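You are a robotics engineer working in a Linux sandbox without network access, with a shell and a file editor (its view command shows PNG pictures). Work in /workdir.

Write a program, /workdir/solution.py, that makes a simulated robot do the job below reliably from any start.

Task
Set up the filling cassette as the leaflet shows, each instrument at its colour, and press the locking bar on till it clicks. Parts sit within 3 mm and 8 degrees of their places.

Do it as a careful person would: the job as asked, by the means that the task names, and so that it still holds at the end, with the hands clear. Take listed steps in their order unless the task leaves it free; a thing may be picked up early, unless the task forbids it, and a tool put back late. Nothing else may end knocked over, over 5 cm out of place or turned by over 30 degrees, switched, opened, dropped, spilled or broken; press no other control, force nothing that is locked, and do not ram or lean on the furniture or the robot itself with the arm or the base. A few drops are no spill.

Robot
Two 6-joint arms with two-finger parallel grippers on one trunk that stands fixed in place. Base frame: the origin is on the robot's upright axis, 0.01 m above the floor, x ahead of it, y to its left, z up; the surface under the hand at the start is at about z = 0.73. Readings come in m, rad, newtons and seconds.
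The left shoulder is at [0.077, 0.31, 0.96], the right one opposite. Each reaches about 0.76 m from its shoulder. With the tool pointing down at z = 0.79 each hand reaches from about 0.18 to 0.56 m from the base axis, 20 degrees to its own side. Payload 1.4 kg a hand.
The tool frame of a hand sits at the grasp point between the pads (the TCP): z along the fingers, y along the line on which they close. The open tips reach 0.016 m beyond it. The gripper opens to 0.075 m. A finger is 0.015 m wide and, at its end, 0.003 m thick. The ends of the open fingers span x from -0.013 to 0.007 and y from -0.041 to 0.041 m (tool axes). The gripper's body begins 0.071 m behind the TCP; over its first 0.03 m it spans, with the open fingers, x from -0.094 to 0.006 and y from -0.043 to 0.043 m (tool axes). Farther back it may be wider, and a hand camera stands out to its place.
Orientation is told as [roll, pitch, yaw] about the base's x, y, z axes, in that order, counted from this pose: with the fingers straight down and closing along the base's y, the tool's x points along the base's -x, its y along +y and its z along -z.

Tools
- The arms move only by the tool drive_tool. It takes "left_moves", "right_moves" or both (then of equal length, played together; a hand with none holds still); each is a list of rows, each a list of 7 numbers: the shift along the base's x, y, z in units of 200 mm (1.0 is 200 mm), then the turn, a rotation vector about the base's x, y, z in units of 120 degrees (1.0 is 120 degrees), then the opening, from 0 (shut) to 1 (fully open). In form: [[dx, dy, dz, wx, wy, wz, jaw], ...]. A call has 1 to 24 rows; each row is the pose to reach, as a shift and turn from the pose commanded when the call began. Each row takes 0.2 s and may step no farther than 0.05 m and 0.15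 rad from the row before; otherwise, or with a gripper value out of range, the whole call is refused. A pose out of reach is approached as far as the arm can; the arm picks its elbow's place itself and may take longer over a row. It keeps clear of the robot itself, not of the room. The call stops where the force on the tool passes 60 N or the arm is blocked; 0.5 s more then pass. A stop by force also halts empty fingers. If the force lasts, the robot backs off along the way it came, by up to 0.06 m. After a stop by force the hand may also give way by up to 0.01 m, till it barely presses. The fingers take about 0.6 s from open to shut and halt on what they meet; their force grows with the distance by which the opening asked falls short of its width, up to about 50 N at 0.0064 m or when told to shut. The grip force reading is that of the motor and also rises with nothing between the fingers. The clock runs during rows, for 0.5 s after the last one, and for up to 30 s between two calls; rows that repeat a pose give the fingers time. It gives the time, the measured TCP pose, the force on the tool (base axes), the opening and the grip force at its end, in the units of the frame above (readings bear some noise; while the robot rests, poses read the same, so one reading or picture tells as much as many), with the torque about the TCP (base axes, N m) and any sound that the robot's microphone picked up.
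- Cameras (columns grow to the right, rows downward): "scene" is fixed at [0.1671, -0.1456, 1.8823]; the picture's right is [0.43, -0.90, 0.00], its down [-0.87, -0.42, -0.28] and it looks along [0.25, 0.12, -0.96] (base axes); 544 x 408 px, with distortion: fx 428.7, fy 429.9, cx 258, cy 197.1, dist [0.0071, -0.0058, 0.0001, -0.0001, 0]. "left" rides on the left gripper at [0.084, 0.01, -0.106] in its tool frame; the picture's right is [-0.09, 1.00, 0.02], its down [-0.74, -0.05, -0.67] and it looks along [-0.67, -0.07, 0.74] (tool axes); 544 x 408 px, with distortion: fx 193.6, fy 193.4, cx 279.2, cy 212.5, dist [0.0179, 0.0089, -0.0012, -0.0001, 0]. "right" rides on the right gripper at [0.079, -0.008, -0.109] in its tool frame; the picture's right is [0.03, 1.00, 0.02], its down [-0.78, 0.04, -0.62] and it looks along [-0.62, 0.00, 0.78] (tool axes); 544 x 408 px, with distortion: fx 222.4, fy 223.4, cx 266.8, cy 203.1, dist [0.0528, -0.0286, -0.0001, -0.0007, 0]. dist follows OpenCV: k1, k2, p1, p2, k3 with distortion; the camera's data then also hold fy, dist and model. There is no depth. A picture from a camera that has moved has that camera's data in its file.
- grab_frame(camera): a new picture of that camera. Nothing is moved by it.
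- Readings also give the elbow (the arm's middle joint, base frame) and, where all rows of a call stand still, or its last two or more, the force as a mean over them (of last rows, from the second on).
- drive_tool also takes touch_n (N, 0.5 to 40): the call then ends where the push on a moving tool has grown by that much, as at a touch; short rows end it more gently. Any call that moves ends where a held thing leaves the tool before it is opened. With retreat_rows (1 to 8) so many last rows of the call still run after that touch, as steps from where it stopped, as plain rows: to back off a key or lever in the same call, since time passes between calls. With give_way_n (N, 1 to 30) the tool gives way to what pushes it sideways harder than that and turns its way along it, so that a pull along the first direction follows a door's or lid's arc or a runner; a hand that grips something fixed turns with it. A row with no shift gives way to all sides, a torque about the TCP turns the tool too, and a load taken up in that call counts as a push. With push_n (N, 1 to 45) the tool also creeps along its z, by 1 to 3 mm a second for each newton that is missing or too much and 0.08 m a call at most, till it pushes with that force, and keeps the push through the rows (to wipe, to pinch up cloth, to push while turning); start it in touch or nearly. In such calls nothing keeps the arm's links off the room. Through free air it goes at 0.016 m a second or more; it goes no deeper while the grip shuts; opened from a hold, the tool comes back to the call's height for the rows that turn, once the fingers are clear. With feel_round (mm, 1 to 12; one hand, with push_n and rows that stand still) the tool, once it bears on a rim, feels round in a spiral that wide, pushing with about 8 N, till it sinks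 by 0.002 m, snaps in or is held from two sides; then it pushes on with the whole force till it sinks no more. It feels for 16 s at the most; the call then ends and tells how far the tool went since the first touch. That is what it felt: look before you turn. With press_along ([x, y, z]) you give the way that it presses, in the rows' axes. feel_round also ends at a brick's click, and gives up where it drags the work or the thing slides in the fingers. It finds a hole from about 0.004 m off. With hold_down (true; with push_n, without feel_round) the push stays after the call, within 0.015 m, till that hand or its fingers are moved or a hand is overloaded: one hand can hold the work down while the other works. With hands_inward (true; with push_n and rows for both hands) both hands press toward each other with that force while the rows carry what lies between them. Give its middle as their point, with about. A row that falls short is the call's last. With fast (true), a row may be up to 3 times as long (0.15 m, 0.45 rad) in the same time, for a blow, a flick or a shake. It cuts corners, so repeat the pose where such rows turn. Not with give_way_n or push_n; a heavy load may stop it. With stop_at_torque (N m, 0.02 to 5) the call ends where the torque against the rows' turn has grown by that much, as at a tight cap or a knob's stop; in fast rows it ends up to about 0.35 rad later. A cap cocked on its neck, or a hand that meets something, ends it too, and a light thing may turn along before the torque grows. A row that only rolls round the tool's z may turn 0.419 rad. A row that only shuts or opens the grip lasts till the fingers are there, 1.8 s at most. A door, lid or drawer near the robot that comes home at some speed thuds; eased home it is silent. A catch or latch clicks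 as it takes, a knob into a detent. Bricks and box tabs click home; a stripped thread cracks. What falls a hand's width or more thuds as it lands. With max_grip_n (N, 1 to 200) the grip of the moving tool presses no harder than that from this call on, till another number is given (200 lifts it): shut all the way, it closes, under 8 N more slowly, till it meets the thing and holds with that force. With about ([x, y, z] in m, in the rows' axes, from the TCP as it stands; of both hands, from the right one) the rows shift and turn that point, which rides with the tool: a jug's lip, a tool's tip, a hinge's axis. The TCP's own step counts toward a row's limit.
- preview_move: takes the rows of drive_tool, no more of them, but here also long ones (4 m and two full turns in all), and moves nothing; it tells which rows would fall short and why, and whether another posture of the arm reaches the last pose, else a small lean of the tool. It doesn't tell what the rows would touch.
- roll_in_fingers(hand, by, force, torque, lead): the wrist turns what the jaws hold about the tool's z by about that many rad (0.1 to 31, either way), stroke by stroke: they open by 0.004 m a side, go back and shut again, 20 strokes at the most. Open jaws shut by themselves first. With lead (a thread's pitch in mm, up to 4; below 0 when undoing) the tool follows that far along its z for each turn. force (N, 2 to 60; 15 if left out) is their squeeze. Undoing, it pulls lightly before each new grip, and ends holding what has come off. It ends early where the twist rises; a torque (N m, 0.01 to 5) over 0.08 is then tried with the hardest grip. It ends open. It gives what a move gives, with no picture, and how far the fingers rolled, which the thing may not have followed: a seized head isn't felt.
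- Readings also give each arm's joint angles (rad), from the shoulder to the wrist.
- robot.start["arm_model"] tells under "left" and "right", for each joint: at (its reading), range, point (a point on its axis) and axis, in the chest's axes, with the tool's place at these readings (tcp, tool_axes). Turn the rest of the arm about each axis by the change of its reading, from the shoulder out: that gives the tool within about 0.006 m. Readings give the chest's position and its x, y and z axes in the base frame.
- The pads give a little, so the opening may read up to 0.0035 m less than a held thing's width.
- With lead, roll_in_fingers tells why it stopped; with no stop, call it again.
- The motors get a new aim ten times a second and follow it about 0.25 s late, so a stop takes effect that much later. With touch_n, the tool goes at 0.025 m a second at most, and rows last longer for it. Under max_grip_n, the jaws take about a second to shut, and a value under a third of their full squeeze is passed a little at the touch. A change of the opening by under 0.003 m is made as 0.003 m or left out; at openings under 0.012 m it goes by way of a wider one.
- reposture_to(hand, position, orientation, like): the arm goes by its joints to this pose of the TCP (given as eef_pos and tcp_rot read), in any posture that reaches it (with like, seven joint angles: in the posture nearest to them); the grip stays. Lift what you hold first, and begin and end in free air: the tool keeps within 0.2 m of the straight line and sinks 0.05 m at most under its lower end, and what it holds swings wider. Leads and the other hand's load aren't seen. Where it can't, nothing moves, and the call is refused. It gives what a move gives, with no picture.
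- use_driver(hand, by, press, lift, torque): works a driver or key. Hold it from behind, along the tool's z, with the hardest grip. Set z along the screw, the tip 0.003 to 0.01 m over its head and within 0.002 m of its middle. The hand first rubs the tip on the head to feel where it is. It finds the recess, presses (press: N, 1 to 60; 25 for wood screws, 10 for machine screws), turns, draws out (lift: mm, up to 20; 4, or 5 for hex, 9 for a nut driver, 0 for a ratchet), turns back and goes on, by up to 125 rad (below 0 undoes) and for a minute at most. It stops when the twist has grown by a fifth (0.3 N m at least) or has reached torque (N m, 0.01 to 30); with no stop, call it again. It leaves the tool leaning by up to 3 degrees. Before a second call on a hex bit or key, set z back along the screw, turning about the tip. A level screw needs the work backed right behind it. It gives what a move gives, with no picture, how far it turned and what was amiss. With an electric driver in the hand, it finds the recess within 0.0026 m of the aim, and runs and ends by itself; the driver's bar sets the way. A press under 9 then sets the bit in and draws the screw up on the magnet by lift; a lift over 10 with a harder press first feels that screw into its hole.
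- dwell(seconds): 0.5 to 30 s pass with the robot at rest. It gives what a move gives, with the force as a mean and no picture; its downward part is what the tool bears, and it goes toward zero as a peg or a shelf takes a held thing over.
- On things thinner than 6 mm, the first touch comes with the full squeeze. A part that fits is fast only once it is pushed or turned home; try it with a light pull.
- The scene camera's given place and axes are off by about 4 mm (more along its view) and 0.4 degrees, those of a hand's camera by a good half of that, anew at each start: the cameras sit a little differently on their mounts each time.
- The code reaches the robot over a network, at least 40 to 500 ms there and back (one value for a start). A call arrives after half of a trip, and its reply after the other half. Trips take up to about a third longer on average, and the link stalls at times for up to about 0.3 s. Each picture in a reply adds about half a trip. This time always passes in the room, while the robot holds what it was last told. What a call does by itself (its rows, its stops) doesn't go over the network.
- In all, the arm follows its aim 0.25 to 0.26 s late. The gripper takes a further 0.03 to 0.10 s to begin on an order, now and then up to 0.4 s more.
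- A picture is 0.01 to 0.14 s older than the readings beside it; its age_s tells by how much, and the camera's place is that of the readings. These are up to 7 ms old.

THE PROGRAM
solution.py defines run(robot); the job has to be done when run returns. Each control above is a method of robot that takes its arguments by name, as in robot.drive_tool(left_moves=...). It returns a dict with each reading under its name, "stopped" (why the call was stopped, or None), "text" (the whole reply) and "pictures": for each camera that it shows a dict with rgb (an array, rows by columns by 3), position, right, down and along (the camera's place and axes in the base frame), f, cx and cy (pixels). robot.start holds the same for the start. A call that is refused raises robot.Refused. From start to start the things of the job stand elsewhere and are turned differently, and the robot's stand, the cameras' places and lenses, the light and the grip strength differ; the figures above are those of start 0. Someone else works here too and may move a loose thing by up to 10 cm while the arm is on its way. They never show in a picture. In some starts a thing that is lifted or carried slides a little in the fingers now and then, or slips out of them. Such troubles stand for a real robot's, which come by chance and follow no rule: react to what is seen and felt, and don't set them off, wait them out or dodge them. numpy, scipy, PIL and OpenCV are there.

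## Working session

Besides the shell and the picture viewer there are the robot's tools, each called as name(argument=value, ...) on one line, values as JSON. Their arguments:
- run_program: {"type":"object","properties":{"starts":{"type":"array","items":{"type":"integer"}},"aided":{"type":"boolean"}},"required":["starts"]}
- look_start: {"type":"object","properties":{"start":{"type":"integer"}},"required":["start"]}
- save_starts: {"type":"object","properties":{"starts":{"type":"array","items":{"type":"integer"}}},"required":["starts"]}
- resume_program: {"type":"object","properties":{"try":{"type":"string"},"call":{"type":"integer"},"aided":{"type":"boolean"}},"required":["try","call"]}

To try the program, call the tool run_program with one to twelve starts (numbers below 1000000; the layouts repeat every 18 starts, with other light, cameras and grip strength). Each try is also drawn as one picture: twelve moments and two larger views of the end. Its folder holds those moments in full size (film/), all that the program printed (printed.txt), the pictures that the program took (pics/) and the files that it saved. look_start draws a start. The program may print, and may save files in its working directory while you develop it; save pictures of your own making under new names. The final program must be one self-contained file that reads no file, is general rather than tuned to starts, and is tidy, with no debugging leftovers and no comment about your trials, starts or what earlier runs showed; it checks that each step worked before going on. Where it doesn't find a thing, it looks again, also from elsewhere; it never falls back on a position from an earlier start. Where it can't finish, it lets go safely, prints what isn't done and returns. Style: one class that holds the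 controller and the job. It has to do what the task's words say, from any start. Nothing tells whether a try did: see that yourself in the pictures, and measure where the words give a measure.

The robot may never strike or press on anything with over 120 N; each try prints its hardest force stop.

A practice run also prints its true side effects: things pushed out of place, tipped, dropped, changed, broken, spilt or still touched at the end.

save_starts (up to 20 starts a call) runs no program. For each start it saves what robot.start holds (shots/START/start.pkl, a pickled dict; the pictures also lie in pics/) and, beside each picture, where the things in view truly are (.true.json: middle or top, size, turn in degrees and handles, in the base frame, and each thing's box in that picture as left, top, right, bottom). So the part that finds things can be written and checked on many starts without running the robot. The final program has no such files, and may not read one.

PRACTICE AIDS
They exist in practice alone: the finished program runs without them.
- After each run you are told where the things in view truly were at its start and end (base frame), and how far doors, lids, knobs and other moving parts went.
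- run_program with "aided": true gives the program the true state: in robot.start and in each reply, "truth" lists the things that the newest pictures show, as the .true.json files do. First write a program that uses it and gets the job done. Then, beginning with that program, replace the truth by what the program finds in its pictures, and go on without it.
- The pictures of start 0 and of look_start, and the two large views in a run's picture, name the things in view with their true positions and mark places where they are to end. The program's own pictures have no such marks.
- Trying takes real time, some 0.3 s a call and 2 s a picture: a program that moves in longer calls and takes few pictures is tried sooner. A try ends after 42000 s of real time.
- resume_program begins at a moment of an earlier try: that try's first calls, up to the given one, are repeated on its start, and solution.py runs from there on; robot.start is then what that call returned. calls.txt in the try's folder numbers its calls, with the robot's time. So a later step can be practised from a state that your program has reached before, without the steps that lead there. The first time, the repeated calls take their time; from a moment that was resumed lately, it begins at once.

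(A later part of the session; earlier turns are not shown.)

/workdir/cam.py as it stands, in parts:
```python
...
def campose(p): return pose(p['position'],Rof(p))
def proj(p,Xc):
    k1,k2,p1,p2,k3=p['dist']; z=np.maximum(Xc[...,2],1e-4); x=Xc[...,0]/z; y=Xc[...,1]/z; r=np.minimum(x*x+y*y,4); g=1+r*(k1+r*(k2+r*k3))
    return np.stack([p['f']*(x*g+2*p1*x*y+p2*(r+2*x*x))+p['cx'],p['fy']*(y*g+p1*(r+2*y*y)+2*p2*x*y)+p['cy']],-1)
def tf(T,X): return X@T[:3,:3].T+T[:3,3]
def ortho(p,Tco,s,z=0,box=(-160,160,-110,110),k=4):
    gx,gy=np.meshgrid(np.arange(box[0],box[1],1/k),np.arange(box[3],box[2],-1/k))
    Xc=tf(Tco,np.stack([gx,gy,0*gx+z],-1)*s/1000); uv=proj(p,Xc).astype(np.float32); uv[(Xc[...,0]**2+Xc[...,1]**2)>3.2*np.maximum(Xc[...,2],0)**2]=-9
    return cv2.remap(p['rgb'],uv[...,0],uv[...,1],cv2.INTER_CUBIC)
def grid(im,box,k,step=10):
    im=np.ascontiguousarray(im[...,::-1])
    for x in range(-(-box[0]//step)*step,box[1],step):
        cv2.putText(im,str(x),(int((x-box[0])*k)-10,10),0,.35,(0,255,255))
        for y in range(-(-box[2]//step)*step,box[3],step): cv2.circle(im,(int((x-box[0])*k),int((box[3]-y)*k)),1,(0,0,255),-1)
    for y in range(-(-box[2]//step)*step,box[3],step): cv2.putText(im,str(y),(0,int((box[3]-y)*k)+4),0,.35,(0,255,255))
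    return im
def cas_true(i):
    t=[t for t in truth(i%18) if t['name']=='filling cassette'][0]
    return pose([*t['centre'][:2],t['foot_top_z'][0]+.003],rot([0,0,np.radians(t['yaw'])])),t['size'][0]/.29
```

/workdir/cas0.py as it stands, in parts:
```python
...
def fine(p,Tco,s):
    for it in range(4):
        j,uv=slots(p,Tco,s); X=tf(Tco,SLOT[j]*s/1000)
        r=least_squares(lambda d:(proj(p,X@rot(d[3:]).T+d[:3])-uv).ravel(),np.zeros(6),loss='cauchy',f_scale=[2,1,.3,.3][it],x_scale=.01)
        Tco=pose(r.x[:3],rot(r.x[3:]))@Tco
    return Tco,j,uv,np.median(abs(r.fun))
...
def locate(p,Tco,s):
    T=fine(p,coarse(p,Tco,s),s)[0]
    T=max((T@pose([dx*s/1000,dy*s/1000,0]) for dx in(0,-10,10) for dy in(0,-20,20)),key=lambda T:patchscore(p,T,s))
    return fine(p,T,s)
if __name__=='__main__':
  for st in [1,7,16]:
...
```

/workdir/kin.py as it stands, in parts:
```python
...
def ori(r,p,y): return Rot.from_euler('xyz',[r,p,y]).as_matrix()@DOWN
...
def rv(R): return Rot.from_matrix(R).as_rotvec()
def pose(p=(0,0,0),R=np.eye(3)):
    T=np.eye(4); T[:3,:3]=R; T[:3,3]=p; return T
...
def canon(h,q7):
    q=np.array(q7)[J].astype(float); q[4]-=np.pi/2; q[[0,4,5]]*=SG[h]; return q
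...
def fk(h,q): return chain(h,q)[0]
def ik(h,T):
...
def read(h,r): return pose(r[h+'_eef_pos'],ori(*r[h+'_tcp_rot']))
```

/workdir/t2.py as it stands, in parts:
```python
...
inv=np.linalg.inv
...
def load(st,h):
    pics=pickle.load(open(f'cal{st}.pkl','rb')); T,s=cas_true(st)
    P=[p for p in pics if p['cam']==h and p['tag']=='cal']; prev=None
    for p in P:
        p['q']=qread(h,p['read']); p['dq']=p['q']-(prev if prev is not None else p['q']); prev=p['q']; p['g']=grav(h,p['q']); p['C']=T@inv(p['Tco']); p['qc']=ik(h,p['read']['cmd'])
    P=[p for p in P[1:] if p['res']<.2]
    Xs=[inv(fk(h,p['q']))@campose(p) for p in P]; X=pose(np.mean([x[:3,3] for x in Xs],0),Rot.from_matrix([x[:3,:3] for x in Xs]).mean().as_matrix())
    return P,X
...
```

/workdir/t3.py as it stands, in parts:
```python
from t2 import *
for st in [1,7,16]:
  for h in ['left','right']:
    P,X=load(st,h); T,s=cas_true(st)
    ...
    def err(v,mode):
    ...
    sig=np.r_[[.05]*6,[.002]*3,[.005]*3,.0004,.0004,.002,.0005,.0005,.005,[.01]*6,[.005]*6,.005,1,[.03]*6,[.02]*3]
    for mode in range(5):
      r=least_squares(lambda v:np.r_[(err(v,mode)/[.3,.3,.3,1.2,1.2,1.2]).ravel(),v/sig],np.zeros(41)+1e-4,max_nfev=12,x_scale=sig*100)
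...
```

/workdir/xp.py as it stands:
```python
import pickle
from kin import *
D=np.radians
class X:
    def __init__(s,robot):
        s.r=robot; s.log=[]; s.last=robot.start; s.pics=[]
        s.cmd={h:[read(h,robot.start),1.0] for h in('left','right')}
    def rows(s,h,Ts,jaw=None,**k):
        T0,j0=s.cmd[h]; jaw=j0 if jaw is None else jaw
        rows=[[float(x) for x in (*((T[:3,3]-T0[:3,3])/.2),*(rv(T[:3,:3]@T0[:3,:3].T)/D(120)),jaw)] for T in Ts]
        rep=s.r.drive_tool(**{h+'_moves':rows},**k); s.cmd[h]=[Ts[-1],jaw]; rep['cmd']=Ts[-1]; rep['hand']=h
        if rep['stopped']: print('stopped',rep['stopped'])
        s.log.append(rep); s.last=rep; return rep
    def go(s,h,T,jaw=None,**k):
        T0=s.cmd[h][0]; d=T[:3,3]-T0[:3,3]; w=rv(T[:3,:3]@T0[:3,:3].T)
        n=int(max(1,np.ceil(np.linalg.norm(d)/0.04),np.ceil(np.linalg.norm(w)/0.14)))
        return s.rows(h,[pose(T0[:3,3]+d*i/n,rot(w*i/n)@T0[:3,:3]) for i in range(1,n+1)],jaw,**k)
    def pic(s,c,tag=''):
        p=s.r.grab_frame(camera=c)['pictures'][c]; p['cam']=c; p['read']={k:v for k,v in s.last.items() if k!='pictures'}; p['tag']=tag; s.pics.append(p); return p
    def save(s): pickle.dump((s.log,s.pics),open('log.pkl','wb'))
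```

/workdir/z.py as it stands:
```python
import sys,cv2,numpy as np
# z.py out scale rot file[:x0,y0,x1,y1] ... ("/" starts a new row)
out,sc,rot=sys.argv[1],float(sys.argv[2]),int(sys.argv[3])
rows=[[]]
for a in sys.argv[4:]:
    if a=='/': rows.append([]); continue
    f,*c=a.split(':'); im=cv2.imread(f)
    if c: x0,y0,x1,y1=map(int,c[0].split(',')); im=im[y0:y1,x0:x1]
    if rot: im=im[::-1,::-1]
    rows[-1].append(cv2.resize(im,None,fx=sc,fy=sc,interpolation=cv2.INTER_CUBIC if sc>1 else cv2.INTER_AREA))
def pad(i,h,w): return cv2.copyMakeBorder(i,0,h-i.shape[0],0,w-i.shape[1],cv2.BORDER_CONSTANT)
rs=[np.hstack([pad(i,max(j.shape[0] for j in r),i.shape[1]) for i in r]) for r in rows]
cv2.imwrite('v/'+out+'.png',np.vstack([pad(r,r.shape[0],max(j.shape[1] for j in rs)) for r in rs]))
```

```bash
cd /workdir; python3 - <<'E'
s=open('t3.py').read()
s=s.replace("for st in [1,7,16]:\n  for h in ['left','right']:","for st,h in [(7,'right'),(16,'left')]:\n  if 1:").replace("range(5)","[0]")
s+="""
      for p,e in sorted(zip(P,err(r.x,0)),key=lambda a:a[0]['q'][2]): print(e,np.degrees(p['q']).round(),np.sign(p['dq']).astype(int),(p['F'][:3,3]*100).round())
"""
exec(s)
E
```

```text
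7 right [ 7.3 18.8 16.9 19.3 14.1 17.3 25.5 23.9 20.9 24.6 22.  25.1 25.2 26.4 28.9]
    0 [1.4 1.  0.7 3.  2.1 1.9] [ 6.2 -0. ]
[ 2.2 -0.4  1.5  2.4 -1.9  1.7] [55. 64. 38. 83. 20. 50.] [-1  1 -1  1 -1  1] [35.  6. 84.]
[ 0.3 -1.  -0.1  2.5  0.7 -0.7] [ 55.  58.  39.  82.   2. -25.] [ 1  1 -1  1  1  1] [34.  6. 89.]
[-2.  -1.5 -0.1  1.6 -2.7  1.3] [63. 58. 42. 79. 25. 15.] [ 1  1 -1  1  1  1] [32.  8. 89.]
[-0.9 -1.6 -0.   6.4 -2.7  1.8] [69. 53. 46. 78. 18. -1.] [ 1  1 -1  1 -1  1] [27. 10. 91.]
[ 6.  -2.6 -1.3 -2.2 -0.5 -3.3] [ 21.  55.  50.  81. -35. -67.] [ 1  1 -1  1 -1  1] [45. -8. 88.]
[ 0.5 -0.9 -0.1  3.   0.6 -0.6] [ 45.  51.  51.  77. -11.  99.] [-1  1 -1  1 -1  1] [35. 10. 90.]
[-1.1 -1.1 -0.9 -1.4  5.9  3.1] [44. 46. 61. 77. 14. -1.] [-1 -1  1 -1 -1  1] [38. -5. 90.]
[-2.4  1.6 -1.2  3.   3.2  4. ] [ 42.  52.  63.  54. -22. -25.] [ 1  1 -1  1 -1  1] [39.  5. 84.]
[ 0.1  0.   0.2  4.7 -2.2 -1.3] [64. 48. 67. 50. 25. 36.] [ 1  1 -1 -1  1  1] [32. 12. 85.]
[-0.3 -1.1 -0.5  0.1  0.4 -0.5] [52. 46. 68. 60. 24. 61.] [ 1  1 -1  1  1  1] [37.  5. 86.]
[-1.2  0.5 -0.3  4.7 -0.3 -1.5] [ 43.  47.  72.  57. -13. -21.] [-1 -1  1 -1 -1  1] [36.  1. 83.]
[-1.3 -0.8 -0.8  2.4  0.4  0.4] [49. 39. 73. 65. -1. 30.] [-1  1 -1  1 -1  1] [31.  3. 89.]
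[-0.4  0.3 -0.7  1.2  0.5  2.4] [ 29.  43.  78.  53. -12. -10.] [-1 -1  1 -1  1  1] [42. -7. 84.]
[-0.1 -0.4  0.9  3.6 -0.9  0.6] [ 57.  41.  82.  57.  31. 113.] [ 1 -1  1 -1  1  1] [35.  5. 84.]
[-0.4 -0.2  1.  -1.4  4.   1.2] [63. 37. 84. 67. 32. 66.] [ 1  1 -1  1  1  1] [28.  0. 86.]
[-0.9  0.2 -0.1 -0.  -2.5 -0.6] [56. 39. 86. 39.  6. -8.] [ 1 -1  1 -1  1  1] [33.  6. 84.]
[-0.7 -0.3 -0.8  0.9 -1.5 -1.7] [ 46.  31.  89.  60.  15. -58.] [ 1 -1  1 -1  1  1] [38. -8. 89.]
[-0.3  0.   0.4 -0.2 -2.3  0.9] [43. 33. 89. 52. 12. 15.] [-1 -1  1 -1 -1  1] [36. -6. 86.]
[-0.3  0.4 -0.6 -2.   0.6 -3.9] [ 41.  21.  98.  50. -12. -27.] [-1  1 -1  1 -1  1] [32. -5. 89.]
[-0.1 -0.4  0.2 -1.  -0.6  0.8] [ 33.  24. 102.  53.   5.  64.] [-1 -1  1 -1 -1  1] [33. -9. 86.]
[-1.   1.2  0.   0.3 -1.8  1.7] [ 34.  28. 105.  34. -18.  -7.] [-1 -1  1 -1 -1  1] [34. -5. 83.]
[-0.4  0.9  0.   1.5 -1.  -1.4] [ 50.  22. 105.  32.  -3.   6.] [ 1 -1  1 -1 -1  1] [30.  1. 86.]
[ 0.  -0.5 -0.3 -0.3 -1.8 -0.7] [ 30.  19. 106.  42. -14.  52.] [-1 -1  1 -1 -1  1] [34. -5. 89.]
[ 0.9  0.6  0.5 -3.1  1.9 -3.1] [ 60.  12. 113.  34.  18.  25.] [ 1  1 -1  1  1  1] [27. -1. 89.]
[ 0.6  0.   0.4 -1.3  0.9 -0.4] [ 39.  15. 117.  33.   8.  20.] [-1 -1  1 -1 -1  1] [ 33. -10.  85.]
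[-0.2  0.1 -0.1 -2.1  0.2 -3.8] [ 42.   7. 123.  30.  -7. -56.] [-1 -1  1 -1 -1  1] [32. -9. 87.]
[-0.9  1.1  0.4 -5.7 -0.6 -0.6] [ 49.   5. 127.  21.   6. -45.] [ 1 -1  1 -1  1  1] [33. -7. 88.]
[ 0.1  1.5  1.6 -2.5 -2.2 -1.3] [ 52.   4. 129.  23.  20.  -3.] [ 1 -1  1 -1  1  1] [30. -9. 87.]
[-0.   0.8  1.  -6.8  2.3  1.5] [ 47.  -9. 135.  29.   9.  21.] [ 1 -1  1 -1  1  1] [ 26. -10.  89.]
16 left [19.4 21.4 22.8 21.4 24.  21.  18.4 21.8 19.4 20.4 18.6 17.  22.  13.3 16. ]
    0 [1.3 0.5 1.1 2.8 3.7 2.4] [8. 0.]
[-1.6 -0.  -0.5  3.4  2.5 -3.4] [-49.  61.  35.  84.  -2. -68.] [-1  1 -1  1 -1  1] [35. -9. 88.]
[  5.3  -0.7   3.4 -11.9 -17.5  -2.3] [-36.  64.  38.  70.  15.  31.] [ 1  1 -1  1  1  1] [45. -2. 84.]
[-0.7 -0.2 -2.   1.   2.  -3.6] [ -40.   57.   48.   68.    7. -114.] [ 1  1 -1  1  1  1] [44. -9. 87.]
[ 0.3  0.8 -0.3 -0.6 -0.5  1.8] [-45.  54.  53.  56.   8. -88.] [ 1  1 -1  1  1  1] [ 41. -14.  88.]
[ 1.5  0.7  0.2 -1.9  1.8  3.6] [-57.  50.  54.  57.  -6. -64.] [-1 -1  1 -1 -1  1] [ 33. -16.  89.]
[-1.2 -0.6 -0.3  0.2 -0.1 -0.8] [-46.  55.  54.  58.   1. -59.] [ 1  1 -1  1  1  1] [ 39. -10.  85.]
[-1.1  0.4 -1.5 -0.7  1.2 -2.9] [-38.  54.  54.  60.  17.  -7.] [ 1  1 -1  1  1  1] [41. -4. 86.]
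[-1.7 -0.3 -0.7  0.8  1.9 -3.4] [-49.  54.  55.  57. -14. -27.] [ 1  1 -1  1  1  1] [41. -7. 85.]
[-0.8  0.3 -0.4 -2.   2.7  0.1] [-44.  53.  56.  54.  10. -31.] [-1  1 -1  1 -1  1] [ 40. -10.  86.]
[-0.2  1.2 -0.9  0.8  4.3 -2.8] [-48.  47.  56.  70.  -2.  55.] [ 1  1 -1  1  1  1] [41. -2. 90.]
[-0.8 -0.3  0.4 -1.3  0.3  0.2] [-54.  53.  61.  49.  -5. -59.] [ 1  1  1 -1  1  1] [ 35. -14.  83.]
[-0.8  0.2 -0.1 -1.5  1.9 -1.1] [-45.  52.  63.  45.  20.   2.] [ 1  1 -1 -1  1  1] [ 39. -10.  84.]
[ 0.9 -0.2  1.1 -4.   1.1  0.4] [-64.  44.  65.  65. -27. -94.] [ 1  1 -1  1 -1  1] [ 30. -12.  88.]
[ 0.8  0.5 -0.7 -0.4 -1.2  0.7] [-42.  42.  70.  55.   7. -49.] [ 1  1 -1  1  1  1] [38. -5. 88.]
[ 1.  -0.1  1.1 -3.   1.2  1.9] [-66.  43.  70.  47. -25. -96.] [-1 -1 -1 -1 -1  1] [ 31. -17.  88.]
[-0.8 -0.   0.9 -2.5 -0.2  2.4] [-67.  42.  74.  53. -22.  45.] [-1  1 -1 -1 -1  1] [32. -8. 88.]
[-0.6 -0.3 -1.3  3.1 -1.2 -2.9] [-52.  43.  75.  58. -17. -98.] [-1 -1 -1  1  1  1] [36. -7. 84.]
[-0.8  0.6 -1.4  1.4  3.1 -4. ] [-39.  37.  76.  62.  16.  34.] [-1 -1  1 -1  1  1] [37.  3. 89.]
[-0.9 -0.2 -0.7  0.   1.9 -3. ] [-38.  42.  76.  41.  25.   3.] [ 1 -1  1 -1  1  1] [39. -5. 87.]
[-0.2  0.3  0.4  0.1  1.9  3.3] [-56.  44.  79.  41. -20. -28.] [-1 -1  1 -1 -1  1] [35. -7. 83.]
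[ 0.9  0.7 -0.3 -1.  -1.5  1.7] [ -51.   44.   80.   56.  -17. -114.] [-1 -1  1 -1 -1  1] [36. -5. 82.]
[ 0.2 -0.6  0.8 -0.3  0.4 -0.1] [-56.  32.  83.  58. -16.  -6.] [-1 -1  1 -1 -1  1] [31. -0. 90.]
[-0.4 -0.2 -0.1  0.8  1.1  2.1] [-48.  39.  85.  32.  -3. -44.] [-1 -1  1 -1 -1  1] [37. -8. 84.]
[-0.8  0.   1.3  2.   2.3  1.7] [-57.  33.  86.  52. -13.   4.] [-1 -1  1  1 -1  1] [31. -1. 87.]
[ 0.7  0.6 -0.1  0.1  0.5  2. ] [-43.  38.  89.  32.   3. -50.] [ 1  1 -1  1  1  1] [38. -5. 84.]
[ 0.1 -0.  -0.8  1.4  1.2  0. ] [-38.  29.  96.  39.  17. -31.] [ 1 -1  1  1  1  1] [34. -1. 88.]
[-0.5 -0.9  1.6  2.4 -0.1  2.2] [-57.  25. 100.  31. -10.   8.] [-1 -1  1 -1  1  1] [32. -4. 87.]
[ 0.9 -0.6  0.4  2.3 -2.5  3.4] [-46.  20. 109.  27.  -9. -93.] [ 1 -1  1 -1  1  1] [35. -3. 88.]
[ 0.5 -0.3  0.7  2.3  0.4  3.6] [-45.  21. 114.  19.  -6. -54.] [ 1 -1  1 -1 -1  1] [34. -1. 84.]
```

```bash
cd /workdir; python3 - <<'E'
from t2 import *
for st,h,q0 in [(7,'right',21),(16,'left',-36)]:
    P,X=load(st,h)
    for i,p in enumerate(P):
        if round(np.degrees(p['q'][0]))==q0 or i in(3,4):
            print(st,i,p['read'][h+'_contact_force'],p['read'][h+'_torque'],p['age_s'],(p['qc']-p['q'])*1000,np.degrees(p['dq']),p['res'],len(p['j']),p['ps'],((campose(p)@inv(X))[:3,3]-p['read'][h+'_eef_pos'])*1000)
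            if i not in(3,4): cv2.imwrite(f'v/o{st}.png',p['rgb'][...,::-1])
E
python3 z.py a 1 1 v/o7.png v/o16.png
```

```text
7 0 [-10.3, -2.7, -1.2] [-0.06, -0.11, 0.06] 0.043 [  0.8   6.6 -16.   14.1  -1.7   5.1] [  5.2  15.8 -26.1   5.9  -9.3  20. ] 0.04138235889384845 147 7.29355 [ 0.2  0.1 -0.4]
7 3 [-1.0, -2.2, -0.7] [0.02, 0.03, 0.08] 0.035 [ 0.1  0.8  1.3 -9.4  6.4  2.2] [ 7.3 -1.4  3.3 -9.8 13.4 11.5] 0.056444829393782925 160 6.7363124 [ 0.5 -0.5 -0.1]
7 4 [-3.1, -3.9, -0.4] [-0.02, -0.11, 0.0] 0.023 [ 3.   4.2 -1.8  5.3 -1.1  3.9] [ -7.9  16.3 -28.5  29.4 -18.5  17.2] 0.05119885148806702 155 7.9152203 [-0.3  0.2  0. ]
16 3 [-0.4, -0.3, 1.1] [-0.04, 0.08, 0.01] 0.035 [-0.1  9.  -5.3 -4.6 -5.   6.8] [-14.   -0.1  -4.6 -10.6  -8.3   2.6] 0.05180715431549743 148 4.949049 [ 0.  -0.2 -0. ]
16 4 [-1.1, 1.3, -0.3] [-0.1, 0.0, 0.02] 0.022 [ 1.2 -1.4 10.9 -5.1 -5.5  5.7] [ 1.9  1.1 -4.9 17.7 -1.7  1.7] 0.048067414020550814 156 5.664372 [0.2 0.1 0. ]
16 25 [-7.4, 5.6, -0.3] [-0.01, 0.0, 0.04] 0.028 [-1.3 -9.1 19.  -5.5  6.6  7.7] [ 20.8  39.5 -62.2  39.3  24.9  23.7] 0.09747255386247389 120 8.354185 [-0.2 -0.   0.1]
```

View /workdir/v/a.png

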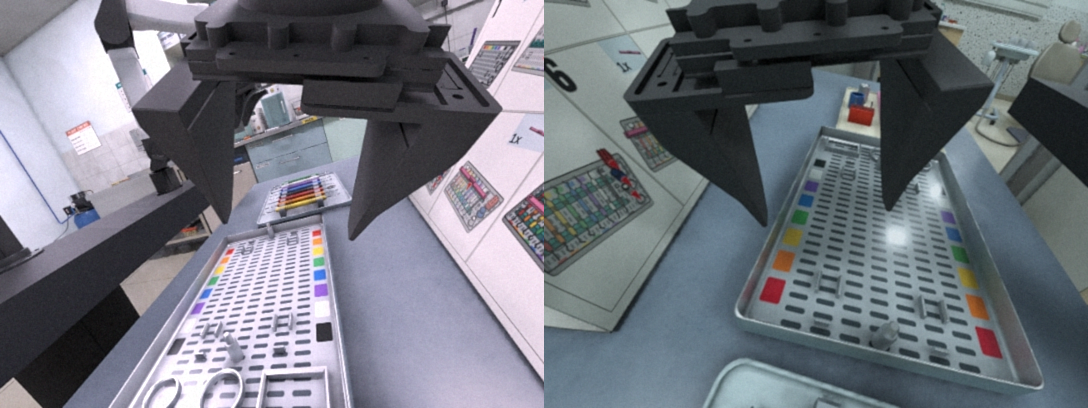

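```bash
cd /workdir; cat > solution.py <<'E'
import sys; sys.path.insert(0,'/workdir')
from xp import *
np.set_printoptions(precision=1,suppress=True,linewidth=170)
def run(robot):
    x=X(robot); h='right'; out=open('o.txt','w')
    x.go('left',pose([.25,.47,.97],ori(0,0,0)))
    T0=pose([.40,-.1,.80],ori(0,0,1.57))
    x.go(h,pose([0,0,.1])@T0); x.go(h,T0)
    def show(tag,r):
        T=read(h,r); C=x.cmd[h][0]
        print(tag,(C[:3,3]-T0[:3,3])*1e3,(T[:3,3]-T0[:3,3])*1e3,rv(T[:3,:3]@T0[:3,:3].T)*1e3,((ik(h,C)-canon(h,r[h+'_joint angles']))*1e3).round(),r[h+'_contact_force'],file=out)
    show('a',x.last); x.pic(h)
    for i in range(2): show('hold',x.go(h,T0))
    x.last=robot.dwell(seconds=3); show('dwell',x.last); x.pic(h)
    for ax in range(3):
        for d in [1,2,3,5,4,3,2,0]:
            show('s',x.go(h,pose(np.eye(3)[ax]*d/1e3)@T0)); x.pic(h)
    rng=np.random.default_rng(0)
    for i in range(6):
        T=pose(rng.normal(size=3)*.003)@T0; q=ik(h,T); a=np.array([4,7,10,10,8,6])*1e-3
        show('dith',x.rows(h,[fk(h,q+a*(1.3*(1-k/10))*(-1)**k) for k in range(11) for _ in range(2)])); x.pic(h)
    x.go(h,pose([0,0,.05])@T0); T0=pose([.26,-.2,.765],ori(0,0,1.57)); x.go(h,pose([0,0,.08])@T0,0); x.go(h,T0)
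    T0=pose([.40,-.1,.78],ori(0,0,1.57)); x.go(h,pose([0,0,.08])@x.cmd[h][0]); x.go(h,pose([0,0,.06])@T0); x.go(h,T0)
    for d in range(14,50,4): show('z',x.go(h,pose([0,0,-d/1e3])@T0)); x.pic(h,'z')
    x.go(h,T0)
    r=x.go(h,pose([0,0,-.05])@T0,touch_n=5); show('t',r); print(r['text'][:600],file=out)
    show('t0',x.rows(h,[x.cmd[h][0]])); show('t0',x.go(h,pose([0,0,.02])@x.cmd[h][0]))
    x.save()
E
sed -i '/T0=pose(\[.26,-.2/d' solution.py
```

```text
(no output)
```

run_program(starts=[16])

```text
start 16: the program ran to its end; ended at 80 s after 93 calls; force stops 0; side effects: none; picture: runs/006_start16/film.png
truly, at the start (base frame, m): filling cassette middle [0.393, -0.106, 0.753], turned -88.0 degrees; silicone rail middle [0.305, -0.424, 0.751], turned 91.0 degrees; silicone rail middle [0.347, -0.399, 0.751], turned 93.0 degrees; red mirror middle [0.378, 0.154, 0.756], turned -91.0 degrees; orange explorer middle [0.382, 0.275, 0.756], turned 89.0 degrees; yellow pocket probe middle [0.377, 0.093, 0.756], turned -91.0 degrees; green excavator middle [0.382, 0.306, 0.756], turned -91.0 degrees; blue plugger middle [0.38, 0.215, 0.756], turned -91.0 degrees; purple burnisher middle [0.378, 0.123, 0.756], turned -91.0 degrees; white liner applicator middle [0.381, 0.246, 0.756], turned 89.0 degrees; black composite paddle middle [0.379, 0.184, 0.756], turned -91.0 degrees; red bur stand middle [0.441, -0.352, 0.76], turned 92.0 degrees; liner cup middle [0.458, -0.422, 0.755], turned -148.0 degrees; pellet holder middle [0.448, -0.476, 0.758], turned 180.0 degrees; locking bar middle [0.396, -0.433, 0.751], turned 94.0 degrees; grey drying tray middle [0.38, 0.199, 0.748], turned -91.0 degrees
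truly, at the end (base frame, m): filling cassette middle [0.393, -0.106, 0.753], turned -88.0 degrees; silicone rail middle [0.305, -0.424, 0.751], turned 91.0 degrees; silicone rail middle [0.347, -0.399, 0.751], turned 93.0 degrees; red mirror middle [0.378, 0.154, 0.756], turned -91.0 degrees; orange explorer middle [0.382, 0.275, 0.756], turned 89.0 degrees; yellow pocket probe middle [0.377, 0.093, 0.756], turned -91.0 degrees; green excavator middle [0.382, 0.306, 0.756], turned -91.0 degrees; blue plugger middle [0.38, 0.215, 0.756], turned -91.0 degrees; purple burnisher middle [0.378, 0.123, 0.756], turned -91.0 degrees; white liner applicator middle [0.381, 0.246, 0.756], turned 89.0 degrees; black composite paddle middle [0.379, 0.184, 0.756], turned -91.0 degrees; red bur stand middle [0.441, -0.352, 0.76], turned 92.0 degrees; liner cup middle [0.458, -0.422, 0.755], turned -148.0 degrees; pellet holder middle [0.448, -0.476, 0.758], turned 180.0 degrees; locking bar middle [0.396, -0.433, 0.751], turned 94.0 degrees; cassette leaflet middle [0.692, -0.117, 0.867], turned -79.0 degrees
stopped stopped in row 2 (right hand): the force on the tool changed by as much as was asked; the commanded pose now lies on the row's line, as far along as the tool got
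```

```bash
cd /workdir; cat $(ls -d runs/*_start16 | tail -1)/o.txt | tr -s ' '
```

```text
a [0. 0. 0.] [0.3 0.2 0.7] [ 7. -2. -12.] [ 2. 3. -0. 2. 5. -9.] [-1.1, -0.9, 2.7]
hold [0. 0. 0.] [0.3 0.1 0.7] [ 7. -0. -12.] [ 2. 3. -0. 2. 5. -9.] [-1.0, -0.7, 1.5]
hold [0. 0. 0.] [0.3 0.1 0.7] [ 7. -0. -12.] [ 2. 3. -0. 2. 5. -9.] [-0.4, -0.2, 1.2]
dwell [0. 0. 0.] [0.3 0.1 0.7] [ 7. -0. -12.] [ 2. 3. -0. 2. 5. -9.] [-0.7, -0.3, 1.7]
s [1. 0. 0.] [0.3 0.1 0.7] [ 7. -0. -12.] [ 1. 5. -5. 5. 5. -10.] [-0.9, -0.6, 1.7]
s [2. 0. 0.] [2.3 0.2 0.5] [ 7. -2. -10.] [ 4. 3. -3. 6. 5. -8.] [-3.9, -2.1, -0.6]
s [3. 0. 0.] [3.4 0.8 1.1] [ 9. -3.1 -10. ] [ 0. 4. 1. 4. 5. -10.] [-3.9, -2.2, 1.8]
s [5. 0. 0.] [5.5 0.9 0.4] [ 9. -3.1 -10. ] [ 2. 3. -2. 6. 5. -8.] [-5.4, -2.8, 1.0]
s [4. 0. 0.] [5. 1.3 0.7] [ 7. -3. -10.] [ 1. -0. 4. 3. 5. -7.] [-2.5, -2.3, 1.6]
s [3. 0. 0.] [ 3.4 1.1 -0.5] [ 5. -0. -8.] [ 0. -3. 2. 2. 5. -6.] [2.0, 0.8, 0.7]
s [2. 0. 0.] [ 2. 0.4 -1. ] [ 4. 3. -6.] [ 2. -4. 4. -0. 5. -4.] [3.3, 1.6, -0.6]
s [0. 0. 0.] [-0.3 -0.4 0.2] [ 3. 4. -5.] [ 2. -0. 2. -3. 5. -2.] [5.2, 4.2, -2.1]
s [0. 1. 0.] [0.9 1. 0.7] [ 5. 2. -5.] [ 3. -0. 3. -1. 5. -2.] [-2.3, -1.0, -0.8]
s [0. 2. 0.] [0.4 1.6 0.5] [ 5. 2. -3.] [ 3. 2. -0. 1. 5. 0.] [-0.2, -0.7, -0.6]
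s [0. 3. 0.] [0. 2.1 0.5] [ 5. 2. -1.] [ 3. 4. -4. 2. 5. 2.] [-1.2, -0.7, -0.4]
s [0. 5. 0.] [1. 4.4 1.2] [ 7. -2. 1.] [ 4. 6. -4. 3. 5. 4.] [-3.7, -2.7, 0.6]
s [0. 4. 0.] [1.4 4. 1.1] [ 9. -4. -1.] [ 3. 4. -1. 4. 5. 2.] [1.6, 0.9, 1.0]
s [0. 3. 0.] [0.4 3. 0.8] [ 5. -0. -2.] [ 3. 2. -1. 2. 5. 0.] [1.3, 0.7, 0.3]
s [0. 2. 0.] [-0.7 1.8 -0.2] [ 4. 4. -3.] [ 1. 2. -2. 1. 5. -2.] [3.3, 2.1, -0.5]
s [0. 0. 0.] [-1.1 -0.1 0.1] [ 2. 5. -6.] [ 1. -0. -0. -3. 5. -6.] [3.7, 3.3, -2.0]
s [0. 0. 1.] [-0.3 -0.5 1.1] [ 3. 3. -8.] [ 2. 1. -2. 0. 5. -6.] [4.2, 3.7, -1.5]
s [0. 0. 2.] [-0.6 0.1 2.1] [ 5. 2. -6.] [ 1. 3. -5. 3. 5. -6.] [2.4, 1.3, -1.3]
s [0. 0. 3.] [-0.6 0.1 2. ] [ 5. 2. -6.] [ 1. 1. -6. 7. 5. -6.] [2.9, 3.5, -0.2]
s [0. 0. 5.] [-0.9 -0.2 3.7] [ 5. 2. -6.] [ 2. 1. -9. 8. 5. -6.] [1.4, 1.2, -2.2]
s [0. 0. 4.] [0.2 0.2 3.9] [ 7. -0. -6.] [ 2. 2. -3. 5. 5. -6.] [-2.2, -1.5, -1.0]
s [0. 0. 3.] [0.1 0.5 3.8] [ 7. -0. -6.] [ 1. 4. -2. 4. 5. -6.] [-3.3, -1.6, 0.3]
s [0. 0. 2.] [0.3 0. 3.6] [ 7. -0. -8.] [ 2. 5. -1. 0. 5. -6.] [-1.0, -0.5, 1.2]
s [0. 0. 0.] [0.3 0.3 2.2] [ 7. -0. -6.] [ 1. 5. 2. -3. 5. -6.] [-0.9, -0.6, 2.2]
dith [ 0.4 -0.4 1.9] [1.1 0.3 2.5] [ 2. -1. -1.] [ 0. -1. 4. 0. 2. -1.] [-2.0, -2.7, 0.1]
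dith [ 0.3 -1.6 1.1] [-0.1 -1.8 0.4] [-3. 2. -2.] [-1. -3. 3. -3. -2. -3.] [3.7, 2.0, -0.5]
dith [ 3.9 2.8 -2.1] [ 4.6 2.8 -1.3] [0. 0. 1.] [ 1. 1. 2. -3. -0. 1.] [3.8, 2.7, 0.5]
dith [-3.8 -1.9 0.1] [-3.8 -1.9 -0.8] [ 2. -0. 1.] [ 1. -1. -1. 4. 2. 0.] [-1.6, -1.8, 0.4]
dith [-7. -0.7 -3.7] [-6.6 -0.9 -3.7] [2. 0. 3.] [ 1. 2. -1. 1. -0. 3.] [-2.1, -1.0, -0.2]
dith [-2.2 -1.6 -0.9] [-3. -2.2 -1.2] [-2. 0. -1.] [-1. 2. -5. 1. -2. -2.] [0.5, -0.4, 0.0]
z [ 0. 0. -14.] [ 0. -0.9 -12.9] [-0. -3. -3.] [ 1. 8. -7. 5. -2. -2.] [-0.7, -0.3, 2.5]
z [ 0. 0. -18.] [ -1. -1.8 -16.6] [-0. -3. -4.] [ 1. 10. -13. 6. -2. -2.] [-1.4, 0.0, 1.4]
z [ 0. 0. -22.] [ -1.4 -1. -20.8] [-0. -3. -3.] [ -1. 11. -14. 5. -2. -2.] [0.3, 0.6, 1.9]
z [ 0. 0. -26.] [ -1.3 -1.9 -23.1] [-2. 0. -3.] [ 1. 13. -11. -3. -2. -2.] [-2.3, -1.0, 4.8]
z [ 0. 0. -30.] [ -2.1 -1.4 -23.9] [-4. 2. -1.] [ -1. 18. -7. -15. -2. -4.] [-1.8, -1.6, 11.0]
z [ 0. 0. -34.] [ -1.9 -1.7 -24.5] [-9. 5. -3.] [ -1. 22. 2. -32. -3. -4.] [-2.0, -1.1, 16.6]
z [ 0. 0. -38.] [ -2.6 -2.1 -25.5] [-14. 4. -3.] [ -3. 27. 4. -42. -9. -6.] [-0.1, 1.2, 24.9]
z [ 0. 0. -42.] [ -4.4 -4.2 -27.6] [-19. 12.1 -4.1] [ -1. 34. 2. -56. -9. -6.] [1.9, 2.7, 30.2]
z [ 0. 0. -46.] [ -5.9 -5.2 -30.9] [-25.9 19.1 -4.2] [ -3. 32. 4. -69. -10. -7.] [-0.3, 1.1, 31.9]
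t [ 0. 0. -50.] [ 0.5 -0.1 -22.6] [-3. -5. -5.] [ -1. 63. 11. -72. -5. -6.] [0.5, 2.2, 1.8]
clock: 78.7
left_eef_pos: [0.2501, 0.4694, 0.9707]
left_tcp_rot: [0.009, -0.002, 0.005]
left_contact_force: [-0.1, 0.3, 0.6]
left_torque: [-0.01, -0.02, 0.02]
left_finger_gap: 0.0749
left_grip_force: 0.0
left_joint angles: [-0.623, 0.059, 0.0, 1.801, 1.274, 1.576, -0.618]
left_elbow: [0.0889, 0.321, 1.2239]
right_eef_pos: [0.4005, -0.1001, 0.7574]
right_tcp_rot: [-0.005, 0.003, 1.565]
right_contact_force: [0.5, 2.2, 1.8]
right_torque: [-0.06, 0.07, -0.04]
right_finger_gap: 0.0749
right_grip_force: 0.0
right_joint angles: [0.623, 0.812, 0.0, 1.607, 0.721, 1.576, -0.942]
right_elbow: [0.232, -0.
t0 [ 0. 0. -50.] [ 0.5 -0.1 -22.6] [-3. -5. -5.] [ -1. 63. 11. -72. -5. -6.] [0.7, 1.0, 1.6]
t0 [ 0. 0. -30.] [ 0.5 -0.6 -3.3] [-5. -2. -5.] [ 1. 55. 23. -80. -5. -6.] [0.6, -0.1, -3.0]
```

```bash
cd /workdir; cat > t4.py <<'E'
from cas0 import *
np.set_printoptions(precision=1,suppress=True,linewidth=170)
log,pics=pickle.load(open('runs/006_start16/log.pkl','rb')); T,s=cas_true(16); h='right'
X=inv(read(h,pics[1]['read']))@campose(pics[1])
Tco=locate(pics[0],inv(campose(pics[0]))@T,s)[0]; Tw=campose(pics[0])@Tco
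for i,p in enumerate(pics):
    Tco,j,uv,res=fine(p,inv(campose(p))@Tw,s); a=Tw@inv(Tco)@inv(X); b=campose(p)@inv(X); c=read(h,p['read'])
    print(i,(a[:3,3]-b[:3,3])*1e3,rv(a[:3,:3]@b[:3,:3].T)*1e3,(c[:3,3]-b[:3,3])*1e3,end=' | ' if i%2==0 else '\n')
E
python3 t4.py | tr -s ' '
```

```text
0 [ 0. -0. 0.] [ 0. 0. -0.] [-0. 0.1 0.1] | 1 [ 0. 0. -0.1] [ 0. -0.2 -0.2] [0. 0. 0.]
2 [ 0. 0. -0.1] [ 0. -0.2 -0.2] [0. 0. 0.] | 3 [-0.7 0.9 -0.2] [-0.3 -0.3 3. ] [-0.2 0. 0. ]
4 [-0.3 0.7 -0.3] [-0.4 -0.2 2.4] [ 0.1 -0.4 -0. ] | 5 [-0.7 1.1 -0.4] [-0.3 -0.5 3. ] [-0.1 -0.3 -0.1]
6 [-0.4 0.7 -0.5] [-0.6 -0.2 1.9] [-0.1 -0.1 0. ] | 7 [-0.3 0.1 -0.7] [-0.8 0.9 0.8] [-0.1 0.1 -0.2]
8 [-0.1 -0.3 -0.7] [-1.1 0.7 0. ] [-0. -0.1 0.1] | 9 [-0. -0.8 -0.9] [-1.5 0.7 -1.1] [-0.2 -0.3 0.2]
10 [ 0.2 -0.7 -0.4] [-0.3 0.5 -0.9] [-0. -0.1 0.3] | 11 [ 0.3 -0.9 -0.8] [-0.7 0.5 -1.3] [-0.1 -0.2 -0.3]
12 [ 0.1 -0.8 -0.7] [-0.5 -0. -0.8] [-0.3 -0.2 -0.2] | 13 [ 0.2 -0.6 -0.4] [-0.3 -0.3 -0.9] [-0.2 -0.2 -0.1]
14 [-0. -0.2 -0.5] [-0.7 0.3 -0.2] [ 0.1 -0.1 -0.2] | 15 [-0.2 0.2 -0.5] [-0.5 0.1 1.4] [-0. 0. 0.2]
16 [-0.5 0.4 -0.8] [-1.2 1.2 2.2] [-0.1 0. -0.1] | 17 [-0.9 0.9 -1. ] [-1. 0.8 3.5] [-0.1 -0. 0. ]
18 [-0.7 0.9 -0.9] [-0.8 1. 3.3] [ 0.2 -0.1 0.1] | 19 [-0.2 0.4 -0.9] [-0.8 0.4 1.8] [ 0.3 -0. 0.1]
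20 [-0.2 0.4 -0.8] [-0.8 0.5 1.8] [ 0.3 -0. 0.1] | 21 [-0.7 0.7 -1. ] [-0.5 0.6 2.8] [-0.2 0.2 0. ]
22 [-0.3 0.6 -0.5] [-0.5 0.2 2.7] [ 0.3 -0.2 -0. ] | 23 [-0.2 0.5 -0.4] [-0.4 0.2 2.1] [ 0.3 -0.1 -0. ]
24 [-0.4 0.9 -0.3] [-0.3 -0. 3.3] [ 0.3 -0.2 -0.1] | 25 [-0.6 1. -0.3] [-0.1 -0.3 2.4] [-0. 0.1 -0.1]
26 [-0.1 -0. -0.5] [-0.5 -0.2 0.3] [-0. -0. -0.3] | 27 [-0.2 -0.3 -1.1] [-0.8 0.6 0.2] [-0.1 -0.2 -0.3]
28 [-0.5 -0.2 -1. ] [-1.3 1.3 1.5] [ 0.2 -0.2 -0.2] | 29 [-0.4 0.4 -0.6] [-0. 0.3 1.9] [ 0.1 -0.3 -0.3]
30 [-0.2 -0.1 -0.6] [0.3 0.3 0.2] [ 0.2 0. -0.3] | 31 [-0.2 0.2 -0.7] [-0.4 0.5 1.3] [ 0.1 0.1 -0.2]
32 [-1.1 0.4 -0.1] [0.1 0.2 2.5] [ 0.2 0.2 -0.1] | 33 [-1.4 0.2 -0.2] [-0.1 -0. 2.9] [-0. -0.1 -0.2]
34 [-1. -0.4 0.1] [0.1 0.2 1.4] [0. 0.1 0. ] | 35 [-1.5 0.2 0.2] [0.1 0.2 2.7] [-0. 0. 0.]
36 [-0.7 -0.4 1. ] [ 1. -1.4 0.6] [ 0. -0.1 0.1] | 37 [-0.7 -0.1 1.5] [ 0.9 -2.7 1.5] [ 0.2 -0.1 0.1]
38 [-0.5 0.5 2.4] [ 1.2 -4.8 3. ] [-0.3 -0. -0.1] | 39 [1.9 3.3 2.9] [-39.4 4.2 8.3] [0.2 0.2 0.1]
40 [ 3.5 -7.1 7.9] [ 10.5 -18.9 4. ] [ 0. -0.3 -0. ] | 
```

```bash
cd /workdir; cat > t4.py <<'E'
from cas0 import *
np.set_printoptions(precision=1,suppress=True,linewidth=170)
log,pics=pickle.load(open('runs/006_start16/log.pkl','rb')); T,s=cas_true(16); h='right'
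X=inv(read(h,pics[1]['read']))@campose(pics[1])
Tco=locate(pics[0],inv(campose(pics[0]))@T,s)[0]; Tw=campose(pics[0])@Tco
for i,p in list(enumerate(pics))[34:]:
    Tco,j,uv,res=locate(p,inv(campose(p))@Tw,s); a=Tw@inv(Tco)@inv(X); b=campose(p)@inv(X); c=read(h,p['read'])
    print(i,(a[:3,3]-b[:3,3])*1e3,rv(a[:3,:3]@b[:3,:3].T)*1e3,res,len(j),(inv(Tco)@inv(X))[:3,3]*1e3)
# median orthomosaics at several heights
allp=[]
for st in [1,7,16]:
    for p in pickle.load(open(f'cal{st}.pkl','rb')):
        if p['tag']=='cal' and p['res']<.2: p['s']=cas_true(st)[1]; allp.append(p)
box=(-150,150,-100,100); acc=0; ws=0
gx,gy=np.meshgrid(np.arange(box[0],box[1],.2),np.arange(box[3],box[2],-.2))
for p in allp:
    o=ortho(p,p['Tco'],p['s'],0,box,5).astype(np.float32); c=inv(p['Tco'])[:3,3]*1e3/p['s']; d=np.sqrt((gx-c[0])**2+(gy-c[1])**2+c[2]**2)
    w=(o.sum(-1)>0)*(c[2]/d)**30/d**4; w=cv2.erode(w,np.ones((15,15))); acc=acc+o*w[...,None]; ws=ws+w
cv2.imwrite('v/a.png',grid((acc/ws[...,None]).astype(np.uint8),box,5))
E
python3 t4.py | tr -s ' '
```

```text
34 [-1. -0.4 0.1] [0.1 0.2 1.4] 0.07846960969889949 99 [-6.3 5.6 15.4]
35 [-1.5 0.2 0.2] [0.1 0.2 2.7] 0.0786202461728891 96 [-6.2 5.4 13.2]
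36 [-0.7 -0.4 1. ] [ 1. -1.4 0.6] 0.08412268987058269 97 [-6.2 5.4 13.1]
37 [-0.7 -0.1 1.5] [ 0.9 -2.8 1.5] 0.08403115266250438 95 [-6.2 5.4 13. ]
38 [-0.5 0.5 2.4] [ 1.3 -4.8 3. ] 0.0877681875195151 96 [-6.3 5.3 13.1]
39 [1.7 2.8 4.6] [ 5.9 -11.8 3.9] 0.08779387606932687 94 [-6.3 5.3 13. ]
40 [3.1 3.4 7.8] [ 10.5 -18.9 4. ] 0.09049618617581245 94 [-6.4 5.3 13.1]
```

View /workdir/v/a.png

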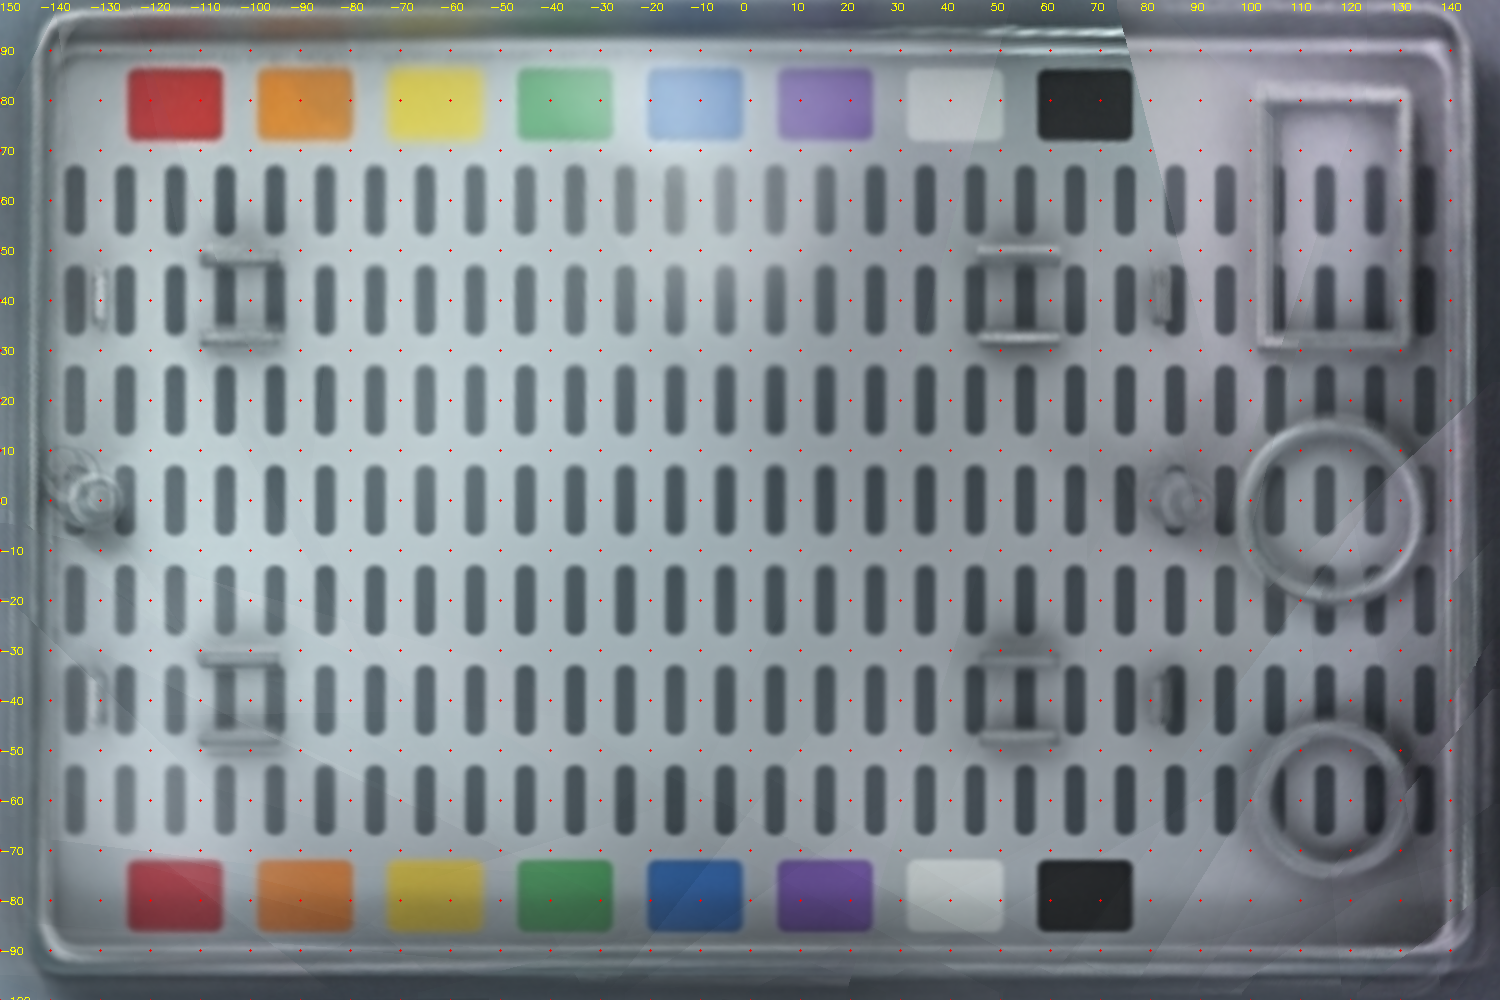

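```bash
cd /workdir; cat > tomo.py <<'E'
from cas0 import *
def section(allp,fn,box,k=12,ts=(-1,-.5,0,.5,1),maxd=230):
    # fn(a,z,t)->xyz; edges run along t
    ga,gz=np.meshgrid(np.arange(box[0],box[1],1/k),np.arange(box[3],box[2],-1/k)); acc=np.zeros((18,)+ga.shape); ws=np.zeros(18)
    for p in allp:
        if 'g' not in p: p['g']=np.log(p['rgb'].astype(np.float32)+15)
        c=inv(p['Tco'])[:3,3]*1e3/p['s']
        for t in ts:
            m=np.array(fn(ga.mean(),gz.mean(),t)); ea=np.array(fn(ga.mean()+1,gz.mean(),t))-m; v=c-m; d=np.linalg.norm(v)
            uv=proj(p,tf(p['Tco'],m*p['s']/1e3))
            if d>maxd or not(15<uv[0]<530 and 15<uv[1]<170): continue
            an=np.arctan2(v[2],v@ea); n=np.array([-np.sin(an),np.cos(an)])*.15
            def I(sg):
                uv=proj(p,tf(p['Tco'],np.stack(np.broadcast_arrays(*fn(ga+sg*n[0],gz+sg*n[1],t)),-1)*p['s']/1e3)).astype(np.float32)
                return cv2.GaussianBlur(cv2.remap(p['g'],uv[...,0],uv[...,1],cv2.INTER_CUBIC),(0,0),1.5)
            g=np.linalg.norm(I(1)-I(-1),axis=-1); g=g-cv2.GaussianBlur(g,(0,0),k*.8); b=int(an/np.pi*18)%18; w=d**-4; acc[b]+=w*g/(g.std()+.002); ws[b]+=w
    a=(acc[ws>0]/ws[ws>0,None,None]).sum(0); a=np.clip((a-np.percentile(a,10))/(a.max()-np.percentile(a,10)),0,1)
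    return grid(np.repeat((a*255).astype(np.uint8)[...,None],3,-1),box,k,2 if k>=12 else 5)
def stack(rows):
    def pad(i,h,w): return cv2.copyMakeBorder(i,0,h-i.shape[0],0,w-i.shape[1],cv2.BORDER_CONSTANT,value=(90,0,0))
    rs=[np.hstack([pad(i,max(j.shape[0] for j in r)+4,i.shape[1]+4) for i in r]) for r in rows]
    return np.vstack([pad(r,r.shape[0],max(j.shape[1] for j in rs)) for r in rs])
if __name__=='__main__':
  allp=[]
  for st in [1,7,16]:
    for p in pickle.load(open(f'cal{st}.pkl','rb')):
        if p['tag']=='cal' and p['res']<.2: p['s']=cas_true(st)[1]; allp.append(p)
  A=np.arange(0,6.28,.5)
  r1=[section(allp,lambda a,z,t:(-102+5*t,-40+a,z),(-13,13,-2,12),14),section(allp,lambda a,z,t:(a,-40+3*t,z),(-136,-124,-2,12),14),section(allp,lambda a,z,t:(a,-40+3*t,z),(76,88,-2,12),14),section(allp,lambda a,z,t:(a,50+15*t,z),(98,134,-2,12),14)]
  r2=[section(allp,lambda a,z,t:(116+a*np.cos(t),-2+a*np.sin(t),z),(12,22,-2,12),14,A),section(allp,lambda a,z,t:(116+a*np.cos(t),-60+a*np.sin(t),z),(9,19,-2,12),14,A),section(allp,lambda a,z,t:(116+8*t,a,z),(26,86,-2,12),14)]
  r3=[section(allp,lambda a,z,t:(-24+50*t,a,z),(-100,-84,-6,34),12),section(allp,lambda a,z,t:(a,50*t+5,z),(-150,-134,-6,34),12),section(allp,lambda a,z,t:(-133+a*np.cos(t),a*np.sin(t),z),(0,10,-2,38),12,A),section(allp,lambda a,z,t:(85+a*np.cos(t),a*np.sin(t),z),(0,10,-2,38),12,A)]
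  cv2.imwrite('v/a.png',stack([r1,r2,r3]))
  rows=[]
  for x0 in(-133,85):
    L=[]
    for p in allp:
        v=inv(p['Tco'])[:3,3]*1e3/p['s']-[x0,0,20]; uv=proj(p,tf(p['Tco'],np.array([x0,0,20])*p['s']/1e3))
        if 25<uv[0]<520 and 25<uv[1]<160: L.append((np.hypot(v[0],v[1])/(v@v),id(p),p,np.arctan2(v[1],v[0])))
    L.sort(reverse=True); box=(-10,10,-6,40)
    rows.append([grid(ortho(p,p['Tco']@pose([x0*p['s']/1e3,0,0],rot([0,0,a+np.pi/2])@rot([np.pi/2,0,0])),p['s'],0,box,9),box,9,5) for _,_,p,a in L[:8]]); print([round(np.degrees(l[3])) for l in L[:8]])
  cv2.imwrite('v/b.png',stack(rows))
E
python3 tomo.py
```

```text
[-20, -73, -76, -69, -62, -62, -71, -65]
[-53, -154, -132, -132, -59, -154, -147, -135]
```

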